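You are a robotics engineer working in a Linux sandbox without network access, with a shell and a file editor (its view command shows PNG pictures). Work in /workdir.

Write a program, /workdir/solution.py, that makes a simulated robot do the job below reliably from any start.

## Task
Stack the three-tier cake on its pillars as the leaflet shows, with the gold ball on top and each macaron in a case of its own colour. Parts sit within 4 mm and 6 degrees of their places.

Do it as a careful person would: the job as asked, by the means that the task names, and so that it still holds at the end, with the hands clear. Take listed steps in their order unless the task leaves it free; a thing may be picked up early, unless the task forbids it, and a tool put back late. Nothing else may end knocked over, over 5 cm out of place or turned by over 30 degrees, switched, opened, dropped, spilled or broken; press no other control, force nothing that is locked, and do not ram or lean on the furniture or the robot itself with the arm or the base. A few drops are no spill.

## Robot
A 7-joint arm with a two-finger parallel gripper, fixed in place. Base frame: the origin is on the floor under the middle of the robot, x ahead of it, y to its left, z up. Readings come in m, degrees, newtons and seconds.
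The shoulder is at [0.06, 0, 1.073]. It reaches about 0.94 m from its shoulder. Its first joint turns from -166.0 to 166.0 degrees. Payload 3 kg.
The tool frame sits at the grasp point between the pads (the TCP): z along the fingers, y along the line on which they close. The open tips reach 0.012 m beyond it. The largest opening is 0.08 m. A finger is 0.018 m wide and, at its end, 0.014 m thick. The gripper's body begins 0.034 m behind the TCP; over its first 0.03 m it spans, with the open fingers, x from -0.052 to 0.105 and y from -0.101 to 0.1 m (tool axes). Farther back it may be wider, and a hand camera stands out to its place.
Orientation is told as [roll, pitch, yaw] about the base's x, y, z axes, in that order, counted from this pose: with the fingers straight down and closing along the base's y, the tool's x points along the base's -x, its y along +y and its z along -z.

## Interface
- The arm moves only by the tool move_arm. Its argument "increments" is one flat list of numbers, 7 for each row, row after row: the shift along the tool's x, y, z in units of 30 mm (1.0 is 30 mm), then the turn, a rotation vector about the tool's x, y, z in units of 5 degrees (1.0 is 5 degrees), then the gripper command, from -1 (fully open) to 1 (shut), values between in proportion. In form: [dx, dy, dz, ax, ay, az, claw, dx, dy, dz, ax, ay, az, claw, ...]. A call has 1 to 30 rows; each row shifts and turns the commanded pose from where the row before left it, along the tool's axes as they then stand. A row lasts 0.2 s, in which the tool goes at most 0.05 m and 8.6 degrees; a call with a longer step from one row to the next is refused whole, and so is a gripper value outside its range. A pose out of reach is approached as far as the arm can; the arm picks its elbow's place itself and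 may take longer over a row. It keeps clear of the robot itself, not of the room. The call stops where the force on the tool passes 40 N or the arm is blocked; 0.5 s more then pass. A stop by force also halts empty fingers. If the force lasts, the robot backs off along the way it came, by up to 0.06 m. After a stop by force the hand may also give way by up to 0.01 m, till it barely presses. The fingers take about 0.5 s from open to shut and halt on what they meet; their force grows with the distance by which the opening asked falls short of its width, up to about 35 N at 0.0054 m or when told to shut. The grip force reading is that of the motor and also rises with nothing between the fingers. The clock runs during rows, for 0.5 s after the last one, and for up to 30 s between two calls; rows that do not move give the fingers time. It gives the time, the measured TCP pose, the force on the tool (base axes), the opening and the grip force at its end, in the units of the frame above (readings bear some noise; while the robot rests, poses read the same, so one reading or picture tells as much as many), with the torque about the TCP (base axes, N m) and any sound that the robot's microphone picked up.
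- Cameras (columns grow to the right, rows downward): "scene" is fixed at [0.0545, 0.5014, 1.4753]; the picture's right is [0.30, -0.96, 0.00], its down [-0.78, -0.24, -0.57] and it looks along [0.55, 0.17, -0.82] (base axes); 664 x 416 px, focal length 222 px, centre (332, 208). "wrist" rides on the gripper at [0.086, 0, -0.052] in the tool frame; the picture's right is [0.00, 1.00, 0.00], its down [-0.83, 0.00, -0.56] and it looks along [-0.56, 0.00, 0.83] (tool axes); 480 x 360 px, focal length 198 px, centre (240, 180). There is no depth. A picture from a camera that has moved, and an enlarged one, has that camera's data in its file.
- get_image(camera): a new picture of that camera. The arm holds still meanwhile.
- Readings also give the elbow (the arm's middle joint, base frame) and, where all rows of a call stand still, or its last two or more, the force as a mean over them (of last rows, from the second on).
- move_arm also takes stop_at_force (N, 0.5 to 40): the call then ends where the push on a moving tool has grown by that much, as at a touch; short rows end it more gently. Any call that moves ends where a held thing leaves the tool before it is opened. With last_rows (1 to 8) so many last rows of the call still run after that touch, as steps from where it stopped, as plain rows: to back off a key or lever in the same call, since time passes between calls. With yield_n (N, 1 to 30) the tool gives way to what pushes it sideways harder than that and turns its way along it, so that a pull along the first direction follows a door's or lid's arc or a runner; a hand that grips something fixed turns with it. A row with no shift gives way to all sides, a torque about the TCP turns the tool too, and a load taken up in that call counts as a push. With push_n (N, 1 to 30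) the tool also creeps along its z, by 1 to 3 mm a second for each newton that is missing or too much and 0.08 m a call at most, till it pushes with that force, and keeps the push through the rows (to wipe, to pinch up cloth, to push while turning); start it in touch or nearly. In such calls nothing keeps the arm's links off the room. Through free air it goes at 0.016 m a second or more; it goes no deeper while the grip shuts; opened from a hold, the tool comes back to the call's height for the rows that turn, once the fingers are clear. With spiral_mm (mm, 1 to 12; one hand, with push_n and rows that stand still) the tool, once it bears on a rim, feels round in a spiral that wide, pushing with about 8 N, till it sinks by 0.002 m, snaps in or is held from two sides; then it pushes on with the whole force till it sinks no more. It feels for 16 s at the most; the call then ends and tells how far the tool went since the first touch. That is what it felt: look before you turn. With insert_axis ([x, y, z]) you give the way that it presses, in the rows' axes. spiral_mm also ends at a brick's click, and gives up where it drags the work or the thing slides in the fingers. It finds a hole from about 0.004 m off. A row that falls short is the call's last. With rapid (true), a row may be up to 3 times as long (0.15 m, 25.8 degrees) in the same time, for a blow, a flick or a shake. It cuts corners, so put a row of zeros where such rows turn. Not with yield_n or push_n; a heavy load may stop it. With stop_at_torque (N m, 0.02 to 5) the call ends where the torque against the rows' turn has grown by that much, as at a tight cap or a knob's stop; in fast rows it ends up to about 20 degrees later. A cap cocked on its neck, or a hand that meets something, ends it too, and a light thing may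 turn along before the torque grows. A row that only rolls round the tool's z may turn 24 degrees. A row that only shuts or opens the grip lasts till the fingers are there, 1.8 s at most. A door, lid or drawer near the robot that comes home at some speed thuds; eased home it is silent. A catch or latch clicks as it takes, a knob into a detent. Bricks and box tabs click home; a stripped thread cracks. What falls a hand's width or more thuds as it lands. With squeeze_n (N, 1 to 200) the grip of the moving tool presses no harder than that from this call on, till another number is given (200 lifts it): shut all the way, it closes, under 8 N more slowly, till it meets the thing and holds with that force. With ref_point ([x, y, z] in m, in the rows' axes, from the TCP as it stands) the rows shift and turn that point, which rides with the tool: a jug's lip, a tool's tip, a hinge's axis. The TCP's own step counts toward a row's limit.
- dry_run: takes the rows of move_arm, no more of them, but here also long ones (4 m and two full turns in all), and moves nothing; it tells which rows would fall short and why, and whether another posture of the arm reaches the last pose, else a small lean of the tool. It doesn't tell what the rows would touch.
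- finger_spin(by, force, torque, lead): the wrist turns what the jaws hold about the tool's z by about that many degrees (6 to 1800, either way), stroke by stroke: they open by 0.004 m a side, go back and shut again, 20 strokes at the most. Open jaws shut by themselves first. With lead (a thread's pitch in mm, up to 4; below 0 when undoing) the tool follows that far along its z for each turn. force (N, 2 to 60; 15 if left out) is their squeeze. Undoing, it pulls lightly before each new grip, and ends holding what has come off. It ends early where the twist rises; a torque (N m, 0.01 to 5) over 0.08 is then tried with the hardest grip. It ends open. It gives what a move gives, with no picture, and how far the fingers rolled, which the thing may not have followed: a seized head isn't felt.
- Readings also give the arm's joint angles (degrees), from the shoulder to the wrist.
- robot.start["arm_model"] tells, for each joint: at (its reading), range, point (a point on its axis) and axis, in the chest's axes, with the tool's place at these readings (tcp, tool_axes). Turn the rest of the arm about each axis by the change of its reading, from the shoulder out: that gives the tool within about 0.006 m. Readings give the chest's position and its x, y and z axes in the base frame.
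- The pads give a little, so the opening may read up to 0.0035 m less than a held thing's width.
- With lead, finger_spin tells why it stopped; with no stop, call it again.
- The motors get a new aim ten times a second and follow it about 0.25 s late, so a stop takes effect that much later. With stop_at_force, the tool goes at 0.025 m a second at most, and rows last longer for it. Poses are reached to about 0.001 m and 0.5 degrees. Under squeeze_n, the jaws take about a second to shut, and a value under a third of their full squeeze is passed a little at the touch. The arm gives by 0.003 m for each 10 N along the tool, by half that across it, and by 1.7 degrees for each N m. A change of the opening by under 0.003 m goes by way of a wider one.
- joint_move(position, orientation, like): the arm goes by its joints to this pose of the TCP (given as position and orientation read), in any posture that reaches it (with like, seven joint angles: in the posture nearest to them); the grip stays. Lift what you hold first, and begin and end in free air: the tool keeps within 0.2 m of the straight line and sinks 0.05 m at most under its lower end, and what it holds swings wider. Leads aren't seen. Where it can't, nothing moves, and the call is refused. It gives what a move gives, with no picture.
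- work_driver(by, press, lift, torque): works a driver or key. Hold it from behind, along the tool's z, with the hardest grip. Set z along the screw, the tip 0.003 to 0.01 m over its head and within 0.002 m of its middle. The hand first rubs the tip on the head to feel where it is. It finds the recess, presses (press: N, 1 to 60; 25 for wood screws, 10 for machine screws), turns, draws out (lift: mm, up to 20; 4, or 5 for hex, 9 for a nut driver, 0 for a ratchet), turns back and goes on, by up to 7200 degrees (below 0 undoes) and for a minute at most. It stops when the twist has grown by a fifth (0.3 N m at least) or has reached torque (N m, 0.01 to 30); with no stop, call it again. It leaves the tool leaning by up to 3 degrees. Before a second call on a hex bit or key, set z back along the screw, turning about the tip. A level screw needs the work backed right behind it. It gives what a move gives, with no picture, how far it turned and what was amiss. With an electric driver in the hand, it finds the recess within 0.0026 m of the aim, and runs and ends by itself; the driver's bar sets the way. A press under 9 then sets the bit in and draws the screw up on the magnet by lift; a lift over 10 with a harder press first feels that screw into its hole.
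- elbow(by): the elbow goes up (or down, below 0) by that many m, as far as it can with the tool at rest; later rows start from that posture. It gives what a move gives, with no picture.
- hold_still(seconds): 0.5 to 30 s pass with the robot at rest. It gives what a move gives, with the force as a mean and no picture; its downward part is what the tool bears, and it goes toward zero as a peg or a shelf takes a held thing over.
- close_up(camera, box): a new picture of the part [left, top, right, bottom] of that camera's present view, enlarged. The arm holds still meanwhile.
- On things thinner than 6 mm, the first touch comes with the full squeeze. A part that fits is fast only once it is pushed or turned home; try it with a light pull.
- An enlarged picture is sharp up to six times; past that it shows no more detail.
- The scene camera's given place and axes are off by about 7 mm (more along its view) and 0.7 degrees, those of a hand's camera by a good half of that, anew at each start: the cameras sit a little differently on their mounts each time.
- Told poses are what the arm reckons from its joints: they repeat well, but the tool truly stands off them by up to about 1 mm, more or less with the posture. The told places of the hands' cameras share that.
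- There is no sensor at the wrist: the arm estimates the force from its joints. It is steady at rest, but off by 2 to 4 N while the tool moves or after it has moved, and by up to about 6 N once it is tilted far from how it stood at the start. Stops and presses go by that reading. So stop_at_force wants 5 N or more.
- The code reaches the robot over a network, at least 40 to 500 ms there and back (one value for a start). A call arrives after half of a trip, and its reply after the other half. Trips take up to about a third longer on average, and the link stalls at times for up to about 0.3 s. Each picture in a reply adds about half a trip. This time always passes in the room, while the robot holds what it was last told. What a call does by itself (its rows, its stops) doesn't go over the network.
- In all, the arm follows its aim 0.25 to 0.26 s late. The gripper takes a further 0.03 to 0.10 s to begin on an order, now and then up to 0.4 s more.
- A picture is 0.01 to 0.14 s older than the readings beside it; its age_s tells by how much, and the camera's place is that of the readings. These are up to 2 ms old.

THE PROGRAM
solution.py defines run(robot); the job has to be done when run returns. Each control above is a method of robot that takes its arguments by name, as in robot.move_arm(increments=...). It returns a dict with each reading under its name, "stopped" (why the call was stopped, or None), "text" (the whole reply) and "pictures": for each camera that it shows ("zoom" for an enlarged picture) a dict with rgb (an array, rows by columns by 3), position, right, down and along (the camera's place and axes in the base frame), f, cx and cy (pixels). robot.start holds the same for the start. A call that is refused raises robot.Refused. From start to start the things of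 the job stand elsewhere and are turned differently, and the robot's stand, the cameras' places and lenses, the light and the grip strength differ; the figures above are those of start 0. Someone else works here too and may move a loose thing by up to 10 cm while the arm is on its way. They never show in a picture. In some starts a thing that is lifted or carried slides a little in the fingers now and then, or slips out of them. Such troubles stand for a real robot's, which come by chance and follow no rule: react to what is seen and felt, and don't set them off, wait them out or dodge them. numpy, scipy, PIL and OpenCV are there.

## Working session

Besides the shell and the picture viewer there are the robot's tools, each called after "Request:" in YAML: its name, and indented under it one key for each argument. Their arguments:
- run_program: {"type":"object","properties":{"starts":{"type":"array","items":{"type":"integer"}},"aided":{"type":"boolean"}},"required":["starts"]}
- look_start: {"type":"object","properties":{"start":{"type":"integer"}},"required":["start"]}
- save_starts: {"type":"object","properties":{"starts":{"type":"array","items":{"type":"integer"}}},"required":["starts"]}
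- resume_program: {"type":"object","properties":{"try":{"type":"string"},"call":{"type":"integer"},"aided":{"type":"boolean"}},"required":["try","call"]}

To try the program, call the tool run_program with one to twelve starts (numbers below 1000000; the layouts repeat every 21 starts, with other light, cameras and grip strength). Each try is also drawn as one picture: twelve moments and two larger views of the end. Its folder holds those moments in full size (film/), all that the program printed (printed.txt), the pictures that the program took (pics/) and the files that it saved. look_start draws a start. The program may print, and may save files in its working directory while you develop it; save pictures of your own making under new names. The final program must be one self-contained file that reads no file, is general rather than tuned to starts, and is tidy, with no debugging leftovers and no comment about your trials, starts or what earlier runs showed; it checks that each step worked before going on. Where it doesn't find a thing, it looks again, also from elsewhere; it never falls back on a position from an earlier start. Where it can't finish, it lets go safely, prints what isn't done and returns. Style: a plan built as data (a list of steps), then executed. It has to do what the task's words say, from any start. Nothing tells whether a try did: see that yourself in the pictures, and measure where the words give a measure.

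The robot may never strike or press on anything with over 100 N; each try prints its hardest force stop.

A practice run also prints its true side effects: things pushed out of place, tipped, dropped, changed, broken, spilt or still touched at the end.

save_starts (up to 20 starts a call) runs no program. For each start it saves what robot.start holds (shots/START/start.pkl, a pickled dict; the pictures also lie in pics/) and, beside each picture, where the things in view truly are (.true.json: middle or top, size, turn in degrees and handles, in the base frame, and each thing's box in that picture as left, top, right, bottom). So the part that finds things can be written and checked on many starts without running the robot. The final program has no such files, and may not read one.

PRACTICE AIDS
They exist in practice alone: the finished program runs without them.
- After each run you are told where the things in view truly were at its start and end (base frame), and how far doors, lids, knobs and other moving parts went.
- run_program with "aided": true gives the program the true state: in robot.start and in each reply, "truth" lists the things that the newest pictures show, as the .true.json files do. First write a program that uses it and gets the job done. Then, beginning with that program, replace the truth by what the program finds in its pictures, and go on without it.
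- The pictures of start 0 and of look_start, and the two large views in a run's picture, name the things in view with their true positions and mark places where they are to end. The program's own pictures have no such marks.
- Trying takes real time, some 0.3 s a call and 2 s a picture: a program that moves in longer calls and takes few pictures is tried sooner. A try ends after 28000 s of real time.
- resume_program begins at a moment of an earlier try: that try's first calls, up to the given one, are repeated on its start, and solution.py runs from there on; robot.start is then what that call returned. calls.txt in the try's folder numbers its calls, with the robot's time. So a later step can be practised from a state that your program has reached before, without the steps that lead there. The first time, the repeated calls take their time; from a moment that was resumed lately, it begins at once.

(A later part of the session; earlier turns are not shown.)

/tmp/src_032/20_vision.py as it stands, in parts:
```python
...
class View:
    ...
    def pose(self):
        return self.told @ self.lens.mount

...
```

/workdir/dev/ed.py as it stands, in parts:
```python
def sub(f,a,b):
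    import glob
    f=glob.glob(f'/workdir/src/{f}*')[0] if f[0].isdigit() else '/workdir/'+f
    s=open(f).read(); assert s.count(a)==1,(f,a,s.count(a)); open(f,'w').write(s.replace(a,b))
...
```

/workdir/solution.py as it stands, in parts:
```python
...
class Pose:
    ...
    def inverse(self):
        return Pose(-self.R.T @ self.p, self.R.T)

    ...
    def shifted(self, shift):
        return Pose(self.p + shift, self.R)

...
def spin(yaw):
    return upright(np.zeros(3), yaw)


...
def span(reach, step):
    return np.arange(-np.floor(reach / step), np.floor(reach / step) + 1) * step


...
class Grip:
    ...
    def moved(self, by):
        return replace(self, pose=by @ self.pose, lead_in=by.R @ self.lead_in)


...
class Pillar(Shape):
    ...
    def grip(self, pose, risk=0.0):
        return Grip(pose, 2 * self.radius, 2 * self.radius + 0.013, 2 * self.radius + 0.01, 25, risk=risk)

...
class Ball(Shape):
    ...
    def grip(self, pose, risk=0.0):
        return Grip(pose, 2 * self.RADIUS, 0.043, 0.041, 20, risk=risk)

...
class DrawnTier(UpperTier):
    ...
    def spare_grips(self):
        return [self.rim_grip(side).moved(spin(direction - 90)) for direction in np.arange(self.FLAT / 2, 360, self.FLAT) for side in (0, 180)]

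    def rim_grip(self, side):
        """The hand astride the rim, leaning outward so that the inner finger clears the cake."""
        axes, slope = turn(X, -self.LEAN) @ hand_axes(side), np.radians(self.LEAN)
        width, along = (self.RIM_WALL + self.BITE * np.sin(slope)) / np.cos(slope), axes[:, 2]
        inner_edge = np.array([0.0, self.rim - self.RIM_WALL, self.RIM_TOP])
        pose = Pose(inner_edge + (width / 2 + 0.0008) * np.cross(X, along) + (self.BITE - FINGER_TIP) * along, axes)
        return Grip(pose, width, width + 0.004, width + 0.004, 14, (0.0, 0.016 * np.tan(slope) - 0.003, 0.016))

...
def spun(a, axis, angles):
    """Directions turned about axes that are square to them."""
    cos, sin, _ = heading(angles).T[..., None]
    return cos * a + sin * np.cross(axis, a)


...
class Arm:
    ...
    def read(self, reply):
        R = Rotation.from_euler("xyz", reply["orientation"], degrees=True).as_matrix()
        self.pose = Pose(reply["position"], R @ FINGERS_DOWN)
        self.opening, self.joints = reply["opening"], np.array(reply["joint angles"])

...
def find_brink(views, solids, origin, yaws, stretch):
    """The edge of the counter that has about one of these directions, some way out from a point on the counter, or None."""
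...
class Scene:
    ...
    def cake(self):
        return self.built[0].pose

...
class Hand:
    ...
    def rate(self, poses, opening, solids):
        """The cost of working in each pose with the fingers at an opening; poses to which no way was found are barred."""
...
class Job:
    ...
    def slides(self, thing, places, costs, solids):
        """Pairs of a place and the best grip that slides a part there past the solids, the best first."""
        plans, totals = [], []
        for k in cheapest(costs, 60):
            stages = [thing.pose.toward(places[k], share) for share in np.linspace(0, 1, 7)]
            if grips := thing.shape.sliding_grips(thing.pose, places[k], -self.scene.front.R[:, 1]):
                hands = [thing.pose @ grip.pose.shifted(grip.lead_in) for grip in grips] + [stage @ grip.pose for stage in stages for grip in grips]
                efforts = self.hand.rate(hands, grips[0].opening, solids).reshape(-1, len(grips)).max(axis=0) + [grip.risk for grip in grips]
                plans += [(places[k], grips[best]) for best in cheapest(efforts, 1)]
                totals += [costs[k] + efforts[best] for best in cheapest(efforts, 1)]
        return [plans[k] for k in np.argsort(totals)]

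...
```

```bash
cd /workdir; cat src/50_scene.py src/40_find.py
```

```text
# ------------------------------------------------------------------------------------------- scene

class Scene:
    """What stands where. The first of the built and of the racked things carries the others."""
    SAFE_INLAND = 0.16

    def __init__(self, start):
        self.counter = USUAL_COUNTER_HEIGHT
        self.scene_camera = Drum(Pose(start["pictures"]["scene"]["position"]), 0.05, -0.02, 0.3)
        self.fixtures, self.built, self.racked, self.loose = [], [], [], []
        self.front = self.side = None
        self.covered, self.cases = [], []

    @property
    def cake(self):
        return self.built[0].pose

    def tier(self, shape):
        return next(thing for thing in self.built if thing.shape is shape)

    def solids(self, *without):
        return self.fixtures + solids_of(thing for thing in self.built + self.racked + self.loose if thing not in without)

    def above_counter(self, points):
        """Distances from the counter, which ends a little before its front edge once that is known."""
        height = points[..., 2] - self.counter
        return signed_distance(np.array([height, -self.front.inverse(points)[..., 1] - 0.004])) if self.front else height

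    def inland(self, points):
        """How far points lie within the counter's edges."""
        return np.minimum(self.front.inverse(points)[..., 1], self.side.inverse(points)[..., 1])

    def free_spots(self, thing, keep_off=()):
        """Some places on the counter, well apart, where a part can be left; the near, roomy and well reached first."""
        chart = Map(self.cake.p, 0.6, 0.01)
        spots, inside = chart.points, self.inland(chart.points)
        room = clearance(spots[:, :, None] + 0.01 * Z, self.solids(thing) + self.covered + list(keep_off), 0.2) - thing.shape.size
        way, reach = (np.linalg.norm(flat(spots - point), axis=2) for point in (thing.middle, SHOULDER))
        scores = 2 - 0.4 * way - np.abs(reach - 0.55) + 4 * np.minimum(room, 0.07) + 2 * np.minimum(inside, 0.11)
        return [spot for spot, _ in chart.peaks([scores * (room > 0.012) * (inside > 0.06) * (inside < 0.4)], 0.0, 0.07, 5)]

    def can_slide(self, tier, spots, solids):
        """Whether a tier has a straight and free way over the counter to each spot."""
        lanes = np.linspace(tier.pose.p, spots, 20, axis=1)[:, :, None] + 0.01 * Z
        room = clearance(lanes, solids + self.covered, 0.15) - tier.shape.rim
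        return room.min(axis=1) > np.minimum(0.012, room[:, 0] - 0.001)

    def can_shove(self, thing, place, solids):
        """Whether a part gets to a place without coming nearer to the solids or the counter's edges than is safe, or than it is."""
        room = clearance(np.array([thing.pose.toward(place, share)(thing.shape.skin) for share in np.linspace(0, 1, 8)]), solids)
        return room.min() > min(room[0], 0.004) - 0.002 and self.inland(place(thing.shape.middle)) > min(self.inland(thing.middle), 0.1)

    def districts(self):
        """Points spread over the part of the counter that is within reach."""
        points = [self.front([self.front.inverse(self.cake.p)[0] + along, inward, 0.0]) for along in span(0.9, 0.3) for inward in (0.15, 0.42)]
        return [point for point in points if apart(point, SHOULDER) < 0.85 and self.inland(point) > 0]

    def parts(self, shape):
        return [thing for thing in self.racked + self.loose if thing.shape is shape]

    def missing(self, shape):
        """Whether fewer parts of a shape are known than the job has."""
        return sum(thing.shape is shape for thing in self.built + self.racked + self.loose) < shape.count

    def used_up(self, shape):
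        return sum(thing.shape is shape for thing in self.built) >= shape.count

    def forget(self, thing):
        for group in (self.built, self.racked, self.loose):
            if thing in group:
                group.remove(thing)

    @staticmethod
    def carry(group, pose):
        change = pose @ group[0].pose.inverse
        for thing in group:
            thing.pose = change @ thing.pose

    def note_edges(self, views):
        """The counter's edge toward the robot, its end on the left of the cake, and where it is covered."""
        cake, solids = self.cake.p, self.solids()
        self.front = find_brink(views, solids, cake, azimuth(cake) - 90 + span(45, 15), (-0.5, 0.5))
        self.side = self.front and find_brink(views, solids, self.front(self.front.inverse(cake) * X), [self.front.yaw - 90], (-0.25, -0.01))
        if not self.side:
            raise Trouble("the counter's edges aren't clear in the pictures")
        dark = np.unique(np.round(np.vstack([spot_slate(view, self.counter) for view in views]) / 0.02), axis=0) * 0.02
        self.covered = [Drum(Pose(p), 0.02, -0.02, 0.02) for p in dark if self.inland(p) > 0.02]

    def note_rack(self, view):
        solids = self.fixtures + solids_of(self.built)
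        for guess in spot_rack(view, self.counter):
            if view.shows(view.project(RACK.solids(guess)[0].corners)).all() and apart(guess.p, self.cake.p) > BOTTOM.BOARD + 0.03:
                pose, support = measure_rack(view, guess, solids)
                if support > 0.5 and self.racked:
                    self.carry(self.racked, pose)
                elif support > 0.5:
                    self.racked = [Thing(RACK, pose)] + [Thing(shape, pose @ place) for shape, place in RACK.stock()]

    def sightings(self, view):
        """The parts on the counter that a view shows."""
        solids = self.fixtures + solids_of(self.built + self.racked)

        def free(point):
            return apart(point, SHOULDER) < 0.98 and self.inland(point) > 0 and not hidden(point[None], view.pose.p, solids, 0.005)[0]

        def spots(colour, height, radius):
            return [flat(p) + self.counter * Z for p in spot_discs(view, colour, self.counter + height, radius, self.cake) if free(p)]

        found = [(MIDDLE, *measure_loose(MIDDLE, [view], pose, solids), 0.33)
                 for pose in spot_sockets(MIDDLE, view, chart_below(view, self.counter + MIDDLE.height)) if free(pose(MIDDLE.middle))]
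        found += [(TOP, *measure_loose(TOP, [view], upright(p), solids, 0.015), 0.45) for p in spots("blue", 0.05, 0.03)]
        for colour, shape in MACARONS.items():
            found += [(shape, *measure_loose(shape, [view], upright(p), solids), 0.33) for p in spots(colour, 0.018, 0.013)]
        found += [(BALL, *measure_ball([view], p + BALL.RADIUS * Z, solids), 0.7) for p in spots("gold", BALL.RADIUS, 0.011)]
        return [Thing(shape, pose) for shape, pose, support, least in sorted(found, key=lambda entry: entry[3] - entry[2])
                if support > least and view.shows(view.project(pose(shape.skin))).mean() > 0.85]

    def support(self, thing, view):
        """How well a view bears a thing out; middling where it doesn't show the thing's place plainly."""
        points, solids = thing.pose(thing.shape.skin), self.solids(thing)
        in_plain_view = (angle_between(view.pose.p - thing.middle, Z) < 40 and view.shows(view.project(points)).all()
                         and hidden(points, view.pose.p, solids).mean() < 0.3)
        return Gauge(thing.shape, [view], solids).fit(thing.pose, (2, 2, 2, 2, 2, 2))[1] if in_plain_view else 0.5

    def rests(self, thing, slack=0.002):
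        """Whether a part touches something without being sunk into it, unless that may be a hole."""
        gap, sinking = (min(clearance(points, self.solids(thing)), points[:, 2].min() - self.counter)
                        for points in map(thing.pose, (thing.shape.skin, thing.shape.flesh)))
        return gap < 5 * slack and (sinking > -slack or thing.may_stand_in_hole)

    def admit(self, thing, pose, views):
        """Gives a part a measured pose, raised out of the counter, if it rests there and shows its colour; one that lies isn't spun."""
        shape, rough = thing.shape, thing.pose
        pose = pose.unspun if 45 < pose.lean < 135 else pose
        thing.pose = pose.shifted(max(self.counter + shape.resting(shape.middle)[2] - pose(shape.middle)[2], 0.0) * Z)
        if isinstance(shape, Tier) or (self.rests(thing) and Gauge(shape, views, self.solids(thing)).tint(pose) > 0.35):
            return True
        thing.pose = rough
        return False

    def note(self, view):
        """Brings the loose things and the rack up to date with a view; where two would overlap, the surer or larger counts."""
        self.note_rack(view)
        supports = {thing: self.support(thing, view) for thing in self.loose}
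        doubtful = self.sightings(view) + [thing for thing in self.loose if 0.4 <= supports[thing] < 0.8]
        self.loose = [thing for thing in self.loose if supports[thing] >= 0.8]
        for thing in sorted(doubtful, key=lambda thing: not isinstance(thing.shape, Tier)):
            vacant = clearance(thing.middle[None], solids_of(self.racked[:1] + self.loose)) > 0.003
            if vacant and (thing in supports or self.admit(thing, thing.pose, [view])):
                self.loose.append(thing)
        self.loose = [thing for thing in self.loose if not self.used_up(thing.shape)]

    def nests(self, shape):
        """Poses in the holes and hollows into which a part may have dropped."""
        if isinstance(shape, Macaron):
            return [self.cake @ spin(yaw) @ Pose(self.cases[0][1]) for yaw in range(0, 360, 30)]
        holes = [rack.pose @ place for rack in self.racked[:1] for _, place in RACK.stock()]
        holes += [tier.pose @ floor for tier in self.built if isinstance(tier.shape, Tier) for floor in tier.shape.socket_floors]
        return [] if isinstance(shape, Tier) else holes

    def strays(self, shape, views, point):
        """Where a lost part may lie near a point, the likeliest first; the board's gold is first masked, as it drowns the rest."""
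        parts = [thing for thing in self.built if not isinstance(thing.shape, Tier)] + self.racked[1:] + self.loose
        known = [thing.pose(thing.shape.skin) for thing in parts] + [block.corners for block in self.fixtures]
        known += [self.cake(place + circle(BOTTOM.CASE_RADIUS)) for colour, place in self.cases if MACARONS[colour] is shape]
        solids, board = self.solids(), self.cake(circle(BOTTOM.BOARD, BOTTOM.BOARD_TOP))

        def vacant(pose):
            middle = pose(shape.middle)
            return apart(middle, point) < 0.36 and self.inland(middle) > -0.005 and clearance(middle[None], solids_of(parts)) > 0.004

        def tinted(pose):
            return np.mean([view.sample(shape.colour, view.project(pose(shape.middle + circle(shape.width / 4)))) for view in views]) > 0.3

        guesses = [pose for masks in (known + [board], known) for pose in spot_strays(shape, views, point, masks, solids)]
        found = [measure_stray(shape, views, guess, solids) for guess in guesses + self.nests(shape) if vacant(guess)]
        things = []
        for pose, support in sorted(found, key=lambda entry: -entry[1]):
            thing = Thing(shape, pose)
            new = clearance(thing.middle[None], solids_of(things)) > 0
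            if support > 0.55 and new and vacant(pose) and tinted(pose) and self.rests(thing, 0.004):
                things.append(thing)
        return things[:4]

# ----------------------------------------------------------------------------------------- finders

def chart_below(view, height, step=0.002):
    """A map of what a view shows steeply enough."""
    drop = view.pose.p[2] - height
    return Map(flat(view.pose.p) + height * Z, min(1.2 * drop + 0.03, 0.55), step)


def spot_cake(view, counter):
    """Where a large blue disc stands on gold, roughly."""
    chart = Map(flat(SHOULDER) + (counter + 0.05) * Z, 1.0, 0.005)
    blue, shown = chart.draw(view, "blue")
    gold = chart.draw(view, "gold")[0] * shown
    score = np.minimum(chart.mean(blue * shown > 0.5, 0, 0.08), 1.5 * chart.mean(gold > 0.5, 0.095, 0.16))
    return [flat(p) + counter * Z for p, _ in chart.peaks([score], 0.22, 0.3, 1)]


def spot_sockets(tier, view, chart, least=0.45):
    """Poses at which a tier's four dark sockets show on a map at the height of its top."""
    light, shown = chart.draw(view, "light")
    inner, outer = tier.ring
    darkness = np.tanh(2 * (chart.mean(light, inner, outer + 0.002) - chart.mean(light, 0, inner - 0.003))) * shown
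    darkness = cv2.GaussianBlur(np.sqrt(np.maximum(darkness, 0)), (0, 0), 0.0012 / chart.step)
    yaws = range(0, 90, 3)
    scores = [np.prod([slid_image(darkness, turn(Z, yaw) @ socket / chart.step) for socket in tier.sockets], axis=0) ** 0.5
              for yaw in yaws]
    return [upright(p - tier.height * Z, yaws[k]) for p, k in chart.peaks(scores, least, 0.08, 2)]


def spot_discs(view, colour, height, radius, cake):
    """Where patches of a colour and size lie off the cake board."""
    chart = chart_below(view, height)
    tint = np.prod(chart.draw(view, colour), axis=0) * (np.linalg.norm(flat(chart.points - cake.p), axis=2) > BOTTOM.BOARD + 0.004)
    score = chart.mean(tint, 0, radius) - 2.4 * chart.mean(tint, 1.7 * radius + 0.01, 1.7 * radius + 0.018)
    return [p for p, _ in chart.peaks([score], 0.3, 2.6 * radius, 16)]


def spot_slate(view, counter):
    """Points of the counter that something flat and dark covers."""
    chart = chart_below(view, counter, 0.01)
    light, shown = chart.draw(view, "light")
    return chart.points[chart.mean((light < -0.4) * shown * (chart.draw(view, "blue")[0] < 0.3), 0, 0.025) > 0.8]


def spot_rack(view, counter):
    chart = chart_below(view, counter + 0.025, 0.004)
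    wood = np.prod(chart.draw(view, "wood"), axis=0)
    length, width, _ = np.subtract(RACK.HIGH, RACK.LOW)
    yaws = range(0, 180, 4)
    scores = [2.2 * chart.bar(wood, yaw, length, width) - 2.0 * chart.bar(wood, yaw, length + 0.04, width + 0.04) for yaw in yaws]
    return [upright(flat(p) + counter * Z, yaws[k]) for p, k in chart.peaks(scores, 0.25, 0.15, 2)]


def evidence_of(shape, view, height, known):
    """A picture of how much each pixel looks like the middle of a part; what the known bodies cover counts as unseen."""
    width = shape.width * view.f / (view.pose.p[2] - height)
    tint = cv2.GaussianBlur(view.channel(shape.colour), (0, 0), width / 5)
    evidence = tint * np.max([view.standing_out(scale * width, len(shape.core) > 1) for scale in (1.0, 1.6)], axis=0)
    for body in known:
        outline = cv2.convexHull(np.int32(np.clip(view.project(body), -3000, 3000)))
        cv2.polylines(cv2.fillConvexPoly(evidence, outline, UNSEEN), [outline], True, UNSEEN, 4)
    return np.where(view.channel("free") > 0, evidence, np.float32(UNSEEN))


def spot_strays(shape, views, centre, known, solids, most=5):
    """Poses near a point of the counter at which a part stands out in all views, and rests on the counter or the solids."""
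    pictures = [evidence_of(shape, view, centre[2] + 0.03, known) for view in views]

    def evidence(points):
        grids = (np.float32(view.project(points)).reshape(len(points), -1, 2) for view in views)
        seen = [cv2.remap(picture, grid, None, cv2.INTER_LINEAR, borderValue=UNSEEN) for picture, grid in zip(pictures, grids)]
        return (np.prod(np.add(seen, 0.1), axis=0) ** (1 / len(views))).reshape(points.shape[:-1])

    def gaps(points):
        return np.minimum(clearance(points[..., None, :], solids), points[..., 2] - centre[2]) - shape.width / 2

    def cores(middles, axes):
        return middles[:, None, None] + axes[..., None, :] * shape.core[:, None]

    def likeliest_axes(middles):
        axes = directions(600)[:300 if len(shape.core) > 1 else 1]
        return axes[np.argsort(-evidence(cores(middles, axes)).mean(axis=2) - (axes[:, 2] == 1), axis=1)[:, :6]]

    cells = centre + np.stack(np.meshgrid(span(0.25, 0.004), span(0.25, 0.004), np.arange(0.008, 0.33, 0.004)), axis=-1)
    cells = cells.reshape(-1, 3)[np.argsort(-np.concatenate([evidence(layer).ravel() for layer in cells]))[:60000]]
    cells = cells[np.abs(gaps(cells) - shape.core[-1] / 2) < shape.core[-1] / 2 + 0.3 * shape.width][:5000]
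    if not len(cells):
        return []
    axes = np.vstack([likeliest_axes(cells[first:first + 20]) for first in range(0, len(cells), 20)])
    gap, half = gaps(cores(cells, axes)), len(shape.core) // 2
    rests = (gap[..., :half + 1].min(axis=2) < 0.005) & ((gap[..., half:].min(axis=2) < 0.005) | (axes[..., 2] == 1))
    scores, found = evidence(cores(cells, axes)).mean(axis=2) * rests * (gap.min(axis=2) > -0.3 * shape.width), []
    while len(found) < most and scores.max() > 0.25:
        cell, axis = np.unravel_index(scores.argmax(), scores.shape)
        found.append(shape.centred(cells[cell], pointing(axes[cell, axis])))
        scores[clearance(cells[:, None], shape.solids(found[-1])) < 0.006] = 0
    return found


def measure_stray(shape, views, guess, solids, rounds=1):
    """Measures a part of which little more than the place is known."""
    gauge, pose = Gauge(shape, views, solids), guess
    for _ in range(rounds):
        rough = gauge.hunt(pose, (5, 5, 4, 7, 7, 7))
        rivals = sorted(shape.lookalikes(rough), key=lambda rival: -gauge.contrast(rival, 0.002))[:3]
        starts = [pose, rough] + [gauge.hunt(rival, (2, 2, 2, 4, 4, 4), (0.002, 0.0012), 600) for rival in rivals]
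        pose, support = max((gauge.fit(start, (4, 4, 4, 6, 6, 6)) for start in starts), key=lambda found: found[1])
    return pose if isinstance(shape, Tier) else min(shape.variants(pose), key=lambda variant: variant.lean).unspun, support


def measure_rack(view, guess, solids):
    """The rack's pose, turned so that its row of gold pillars is where the picture has it."""
    gauge = Gauge(RACK, [view], solids)
    start = gauge.search(guess, (span(9, 3), span(9, 3), [0], [0], [0], span(6, 2)), 0.003)
    pose, support = gauge.fit(guess, (10, 10, 0, 0, 0, 6), start=start)

    def gold_row(candidate):
        tops = np.array([(candidate @ place)(z * Z) for shape, place in RACK.stock() if shape is SHORT for z in (0.07, 0.08, 0.09)])
        return view.sample("yellow", view.project(tops)).mean()

    return max((pose, pose @ spin(180)), key=gold_row), support


def measure_loose(shape, views, guess, solids, reach=0.009):
    """Measures a part that rests near a guessed pose."""
    gauge, shifts = Gauge(shape, views, solids), span(reach * 1e3, 1.5)
    start = gauge.search(guess, (shifts, shifts, [0], [0], [0], [0]), 0.0015)
    if isinstance(shape, Tier):
        return gauge.fit(guess, (10, 10, 1, 0.7, 0.7, 4 * (len(shape.sockets) > 1)), start=start)
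    return gauge.fit(guess, (10, 10, 2.5, 5, 5, 5), start=start)


def measure_ball(views, centre, solids):
    """Measures a ball that lies on its stick, whichever way that points."""
    axes = turn(Y, 74.0)
    guess, gauge = Pose(centre - axes @ BALL.middle, axes), Gauge(BALL, views, solids)
    poses = [guess.turned(turn(Z, yaw), centre) for yaw in range(0, 360, 20)]
    starts = [gauge.search(pose, (span(4, 2), span(4, 2), [0], [0], [0], span(10, 2.5)), 0.0015) for pose in poses]
    ranked = sorted((gauge.changed(pose, start) for pose, start in zip(poses, starts)), key=gauge.contrast)
    return max((gauge.fit(pose, (10, 10, 2.5, 4, 4, 8)) for pose in ranked[-2:]), key=lambda found: found[1])


def find_stick(views, pose, solids):
    """The ball's pose, turned to where the views show its stick side-on as a crisp and bright bar, if they do anywhere."""
    axes, centre, solids = directions(12000), pose(BALL.middle), solids + BALL.solids(pose)[:1]
    points = centre - axes[:, None] * np.linspace(BALL.RADIUS + 0.003, 0.05, 12)[:, None]
    shown, count = 0.0, 3.0
    for view in views:
        across = np.cross(axes[:, None], unit(points - view.pose.p))
        light = [view.sample("light", view.project(points + offset * unit(across))) for offset in (-0.004, -0.002, 0.002, 0.004)]
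        seen = view.shows(view.project(points)) & ~hidden(points.reshape(-1, 3), view.pose.p, solids).reshape(len(axes), -1)
        weights = seen * np.sum(across ** 2, axis=2)
        steps = np.clip(np.minimum(light[1] - light[0], light[2] - light[3]) / 0.12, 0, 1)
        shown += np.sum(weights * steps * view.sample("white", view.project(points)), axis=1)
        count += weights.sum(axis=1)
    return BALL.centred(centre, pointing(axes[np.argmax(shown / count)])) if np.max(shown / count) > 0.47 else pose


def measure_feet(tier, views, pose, solids):
    """The tier's pose, turned to where low views show its feet."""
    gauge = Gauge(Feet(tier), views, solids)
    guess = max((pose @ spin(yaw) for yaw in np.arange(-45, 45, 2.0)), key=lambda p: gauge.contrast(p, 0.001))
    seen, support = gauge.fit(guess, (0.7, 0.7, 0.5, 0, 0, 3), (0.0015, 0.0008))
    return pose @ spin(seen.yaw - pose.yaw), support


def landmarks(views):
    """Points in space of the features that two views share."""
    sift, seen, points = cv2.SIFT_create(1500, contrastThreshold=0.015), [], [np.zeros((0, 3))]
    for view in views:
        grey, free = (cv2.resize(np.uint8(image), None, fx=2, fy=2, interpolation=cv2.INTER_CUBIC)
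                      for image in (view.rgb.mean(axis=2), view.channel("free")))
        keys, marks = sift.detectAndCompute(grey, free)
        if len(keys) > 10:
            seen.append((view.pose.p, view.ray((np.array([key.pt for key in keys]) - 0.5) / 2), marks))
    for (a, rays_a, marks_a), (b, rays_b, marks_b) in itertools.combinations(seen, 2):
        pairs = np.array([(m.queryIdx, m.trainIdx) for m, n in cv2.BFMatcher().knnMatch(marks_a, marks_b, k=2)
                          if m.distance < 0.8 * n.distance], int).reshape(-1, 2)
        u, v = rays_a[pairs[:, 0]], rays_b[pairs[:, 1]]
        normal = np.cross(u, v)
        size = np.maximum(np.sum(normal * normal, axis=1), 1e-9)
        s, t = (np.sum(np.cross(b - a, ray) * normal, axis=1) / size for ray in (v, u))
        p, q = a + s[:, None] * u, b + t[:, None] * v
        points.append(((p + q) / 2)[(np.linalg.norm(p - q, axis=1) < 0.003) & (size > 0.02) & (s > 0.1) & (t > 0.1)])
    return np.vstack(points)


def find_leaflet(views, cake):
    """The pose of the steep, printed sheet behind the cake, or None."""
    points = landmarks(views)
    points = points[(points[:, 2] > cake.p[2] + 0.025) & (np.linalg.norm(flat(points - cake.p), axis=1) > 0.17)]
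    if len(points) < 40:
        return None
    a, b, c = points[np.random.default_rng(0).integers(len(points), size=(3, 1500))]
    normals = unit(np.cross(b - a, c - a))
    on_plane = np.abs(normals @ points.T - np.sum(normals * a, axis=1)[:, None]) < 0.004
    points = points[on_plane[np.argmax(on_plane.sum(axis=1) * (np.linalg.norm(flat(normals), axis=1) > 0.6))]]
    if len(points) < 40:
        return None
    middle = points.mean(axis=0)
    normal = np.linalg.svd(points - middle, full_matrices=False)[2][2]
    normal = normal * np.sign(normal @ (SHOULDER - middle))
    along = unit(np.cross(Z, normal))
    up = np.cross(normal, along)
    guess = Pose(middle - up * (middle[2] - cake.p[2]) / up[2], np.column_stack([along, up, normal]))
    gauge = Gauge(LEAFLET, views, frame=guess.R)
    return gauge.changed(guess, gauge.search(guess, (span(120, 2), [0], [0], [0], [0], [0]), 0.004))


def find_brink(views, solids, origin, yaws, stretch):
    """The edge of the counter that has about one of these directions, some way out from a point on the counter, or None."""
    brink, found, slack = Brink(*stretch), [], float(len(yaws) > 1)

    def agreement(pose):
        """A line on the floor fits in one view only, so the best view is left out."""
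        return sum(sorted(Gauge(brink, [view], solids).contrast(pose, 0.003) for view in views)[:-1])

    for yaw, distance in itertools.product(yaws, (0.2, 0.35, 0.5)):
        guess = upright(origin - distance * heading(yaw + 90), yaw)
        gauge = Gauge(brink, views, solids, guess.R)
        rough = gauge.changed(guess, gauge.search(guess, ([0], span(80, 3), [0], [0], [0], span(8 * slack, 0.5)), 0.003))
        found.append(gauge.fit(rough, (0, 6, 0, 0, 0, slack), (0.006, 0.004)))
    return max((pose for pose, support in found if support > 0.5 and agreement(pose) > 25), key=agreement, default=None)


def calibrate(lens, views, cake):
    """Finds how the hand camera sits, and with it the bottom tier, from views of the sockets."""
    traces, clear = [], 0
    for view in views:
        gauge = Gauge(SOCKETS, [view])
        for rough in spot_sockets(BOTTOM, view, Map(cake(BOTTOM.height * Z), 0.1, 0.001), 0.2)[:1]:
            rough = upright(rough.p, cake.yaw + wrap(rough.yaw - cake.yaw, 90))
            seen, support = gauge.fit(rough, (9, 9, 9, 1, 1, 3), (0.002, 0.0012, 0.0007))
            if support > 0.7:
                traces, clear = traces + [(edge, trace(edge, seen, 0.0006)) for edge in gauge.edges(seen)], clear + 1
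    if clear < 4:
        raise Trouble("the bottom tier's sockets aren't clear in the pictures")

    def apply(values):
        lens.mount = Pose(values[:3] / 1e3, turn(values[3:6]))
        return upright(cake.p + values[6:9] / 1e3, cake.yaw + values[9])

    doubt, values = np.array([4, 4, 6, 0.4, 0.4, 0.4, 50, 50, 50, 10]), np.zeros(10)
    for near in (5.0, 0.4):
        values = least_squares(lambda v: np.r_[misses(apply(v), traces), 0.3 * v / doubt], values,
                               loss="soft_l1", f_scale=near).x
    if np.median(np.abs(misses(apply(values), traces))) > 0.4:
        raise Trouble("the views of the bottom tier disagree")
    return apply(values)


def counter_colour(view, centre):
    points = np.vstack([circle(radius, 0.0, 120) for radius in np.arange(0.165, 0.25, 0.01)]) + centre
    pixels = view.project(points)
    u, v = pixels[view.shows(pixels)].round().astype(int).T
    colours = view.rgb[v, u]
    colours = colours[colours.sum(axis=1) > np.percentile(colours.sum(axis=1), 35)]
    return np.float32(np.median(colours, axis=0))


def read_cases(view, cake):
    """The colour of each of the six cases and its place on the bottom tier; yellow is what is neither pink nor teal."""
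    def tints(first):
        places = BOTTOM.CASE_CIRCLE * heading(first + 60.0 * np.arange(6)) + BOTTOM.BOARD_TOP * Z
        pixels = view.project(cake(places[:, None] + circle(0.012, 0.0, 12)))
        return places, np.array([view.sample(colour, pixels).mean(axis=1) for colour in ("pink", "teal")])

    places, shares = max((tints(first) for first in (15.0, 45.0)), key=lambda found: found[1].sum())
    colours = [("pink", "teal")[share.argmax()] if share.max() > 0.3 else "yellow" for share in shares.T]
    if any(colours.count(colour) != 2 for colour in MACARONS):
        raise Trouble("the cases' colours aren't clear")
    return list(zip(colours, places))
```

```bash
cd /workdir; cat > /tmp/e.py <<'EOF'
exec(open('/workdir/dev/ed.py').read())
sub('25','''        return [self.rim_grip(side).moved(spin(direction - 90)) for direction in np.arange(self.FLAT / 2, 360, self.FLAT) for side in (0, 180)]''',
'''        return [self.rim_grip(side).moved(spin(direction - 90))
                for direction in np.arange(self.FLAT / 2, 360, self.FLAT) for side in (0, 180)]''')
sub('50','''        points = [self.front([self.front.inverse(self.cake.p)[0] + along, inward, 0.0]) for along in span(0.9, 0.3) for inward in (0.15, 0.42)]''',
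'''        middle = self.front.inverse(self.cake.p)[0]
        points = [self.front([middle + along, inward, 0.0]) for along in span(0.9, 0.3) for inward in (0.15, 0.42)]''')
sub('50','''        self.side = self.front and find_brink(views, solids, self.front(self.front.inverse(cake) * X), [self.front.yaw - 90], (-0.25, -0.01))
        if not self.side:''',
'''        if self.front:
            self.side = find_brink(views, solids, self.front(self.front.inverse(cake) * X), [self.front.yaw - 90], (-0.25, -0.01))
        if not (self.front and self.side):''')
sub('70','''                hands = [thing.pose @ grip.pose.shifted(grip.lead_in) for grip in grips] + [stage @ grip.pose for stage in stages for grip in grips]
                efforts = self.hand.rate(hands, grips[0].opening, solids).reshape(-1, len(grips)).max(axis=0) + [grip.risk for grip in grips]
''','''                hands = [thing.pose @ grip.pose.shifted(grip.lead_in) for grip in grips]
                hands += [stage @ grip.pose for stage in stages for grip in grips]
                efforts = self.hand.rate(hands, grips[0].opening, solids).reshape(-1, len(grips)).max(axis=0)
                efforts += [grip.risk for grip in grips]
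''')
sub('50','''        """Gives a part a measured pose, raised out of the counter, if it rests there and shows its colour; one that lies isn't spun."""''',
'''        """Gives a part a measured pose, raised out of the counter, if it rests there and shows its colour."""''')
EOF
python3 /tmp/e.py; dev/build.sh; awk 'length>140{print FILENAME": "FNR": "length}' src/*.py; cat src/20_vision.py | grep -n '"""\|#' ; grep -n -i 'trial\|start [0-9]\|debug\|open(' solution.py
python3 - <<'EOF'
import ast,re
src=open('/workdir/solution.py').read(); t=ast.parse(src)
names=set()
for n in ast.walk(t):
    if isinstance(n,(ast.FunctionDef,ast.ClassDef)): names.add(n.name)
    if isinstance(n,ast.Name) and isinstance(n.ctx,ast.Store): names.add(n.id)
    if isinstance(n,ast.Attribute) and isinstance(n.ctx,ast.Store): names.add(n.attr)
print([n for n in names if len(re.findall(r'\b'+n+r'\b',src))<2])
EOF
cp -r src /tmp/src_035
```

```text
2390 solution.py
2:# ------------------------------------------------------------------------------------------ vision
10:    """Gives each pixel the value found at an offset from it."""
16:    """What is known of a camera beyond its told data: how it sits, and the counter's colour in it."""
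77:        """How much bars or patches of a width in pixels differ from what lies on both sides of them."""
105:    """A level grid on which pictures are laid out as seen from straight above."""
113:        """A channel of a view, and where the view shows the grid at all."""
118:        """A kernel that averages over a ring."""
128:        """Averages over a rectangle."""
135:        """The best places in a stack of scores, each with the number of its layer."""
146:    """Points of a model's edge in one view; the channel falls along the normals, or is colour and just changes."""
161:    """The outline of a convex body."""
173:    """A circle round a model's upright; the channel falls outward (1) or inward (-1)."""
183:    """How strongly the picture changes across an edge, for any number of placings of it."""
189:    """Looks across an edge for where the picture has it: the pixels found and their weights."""
210:    """Weighted distances, in millimetres, between a model's edges and those traced."""
217:    """Measures a shape's pose in some views, leaving out what the given solids or the shape itself hide.
220:    """
241:        """How much of what shows of the shape has its colour, in the view in which that is least."""
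250:        """Where points of the shape come to lie after each of many changes."""
256:        """The change at which the edges meet the most contrast."""
269:        """The pose near a guess that ever finer random trials lead to."""
276:        """The pose that fits best and the share of its edges found; spread is the doubt in the guess."""
521:    def hunt(self, guess, spread, gaps=(0.003, 0.002, 0.0012), trials=2000):
522:        """The pose near a guess that ever finer random trials lead to."""
524:            changes = np.vstack([np.zeros(6), np.random.default_rng(k).normal(size=(trials, 6)) * spread / 2 ** k])
['__matmul__', '__call__']
```

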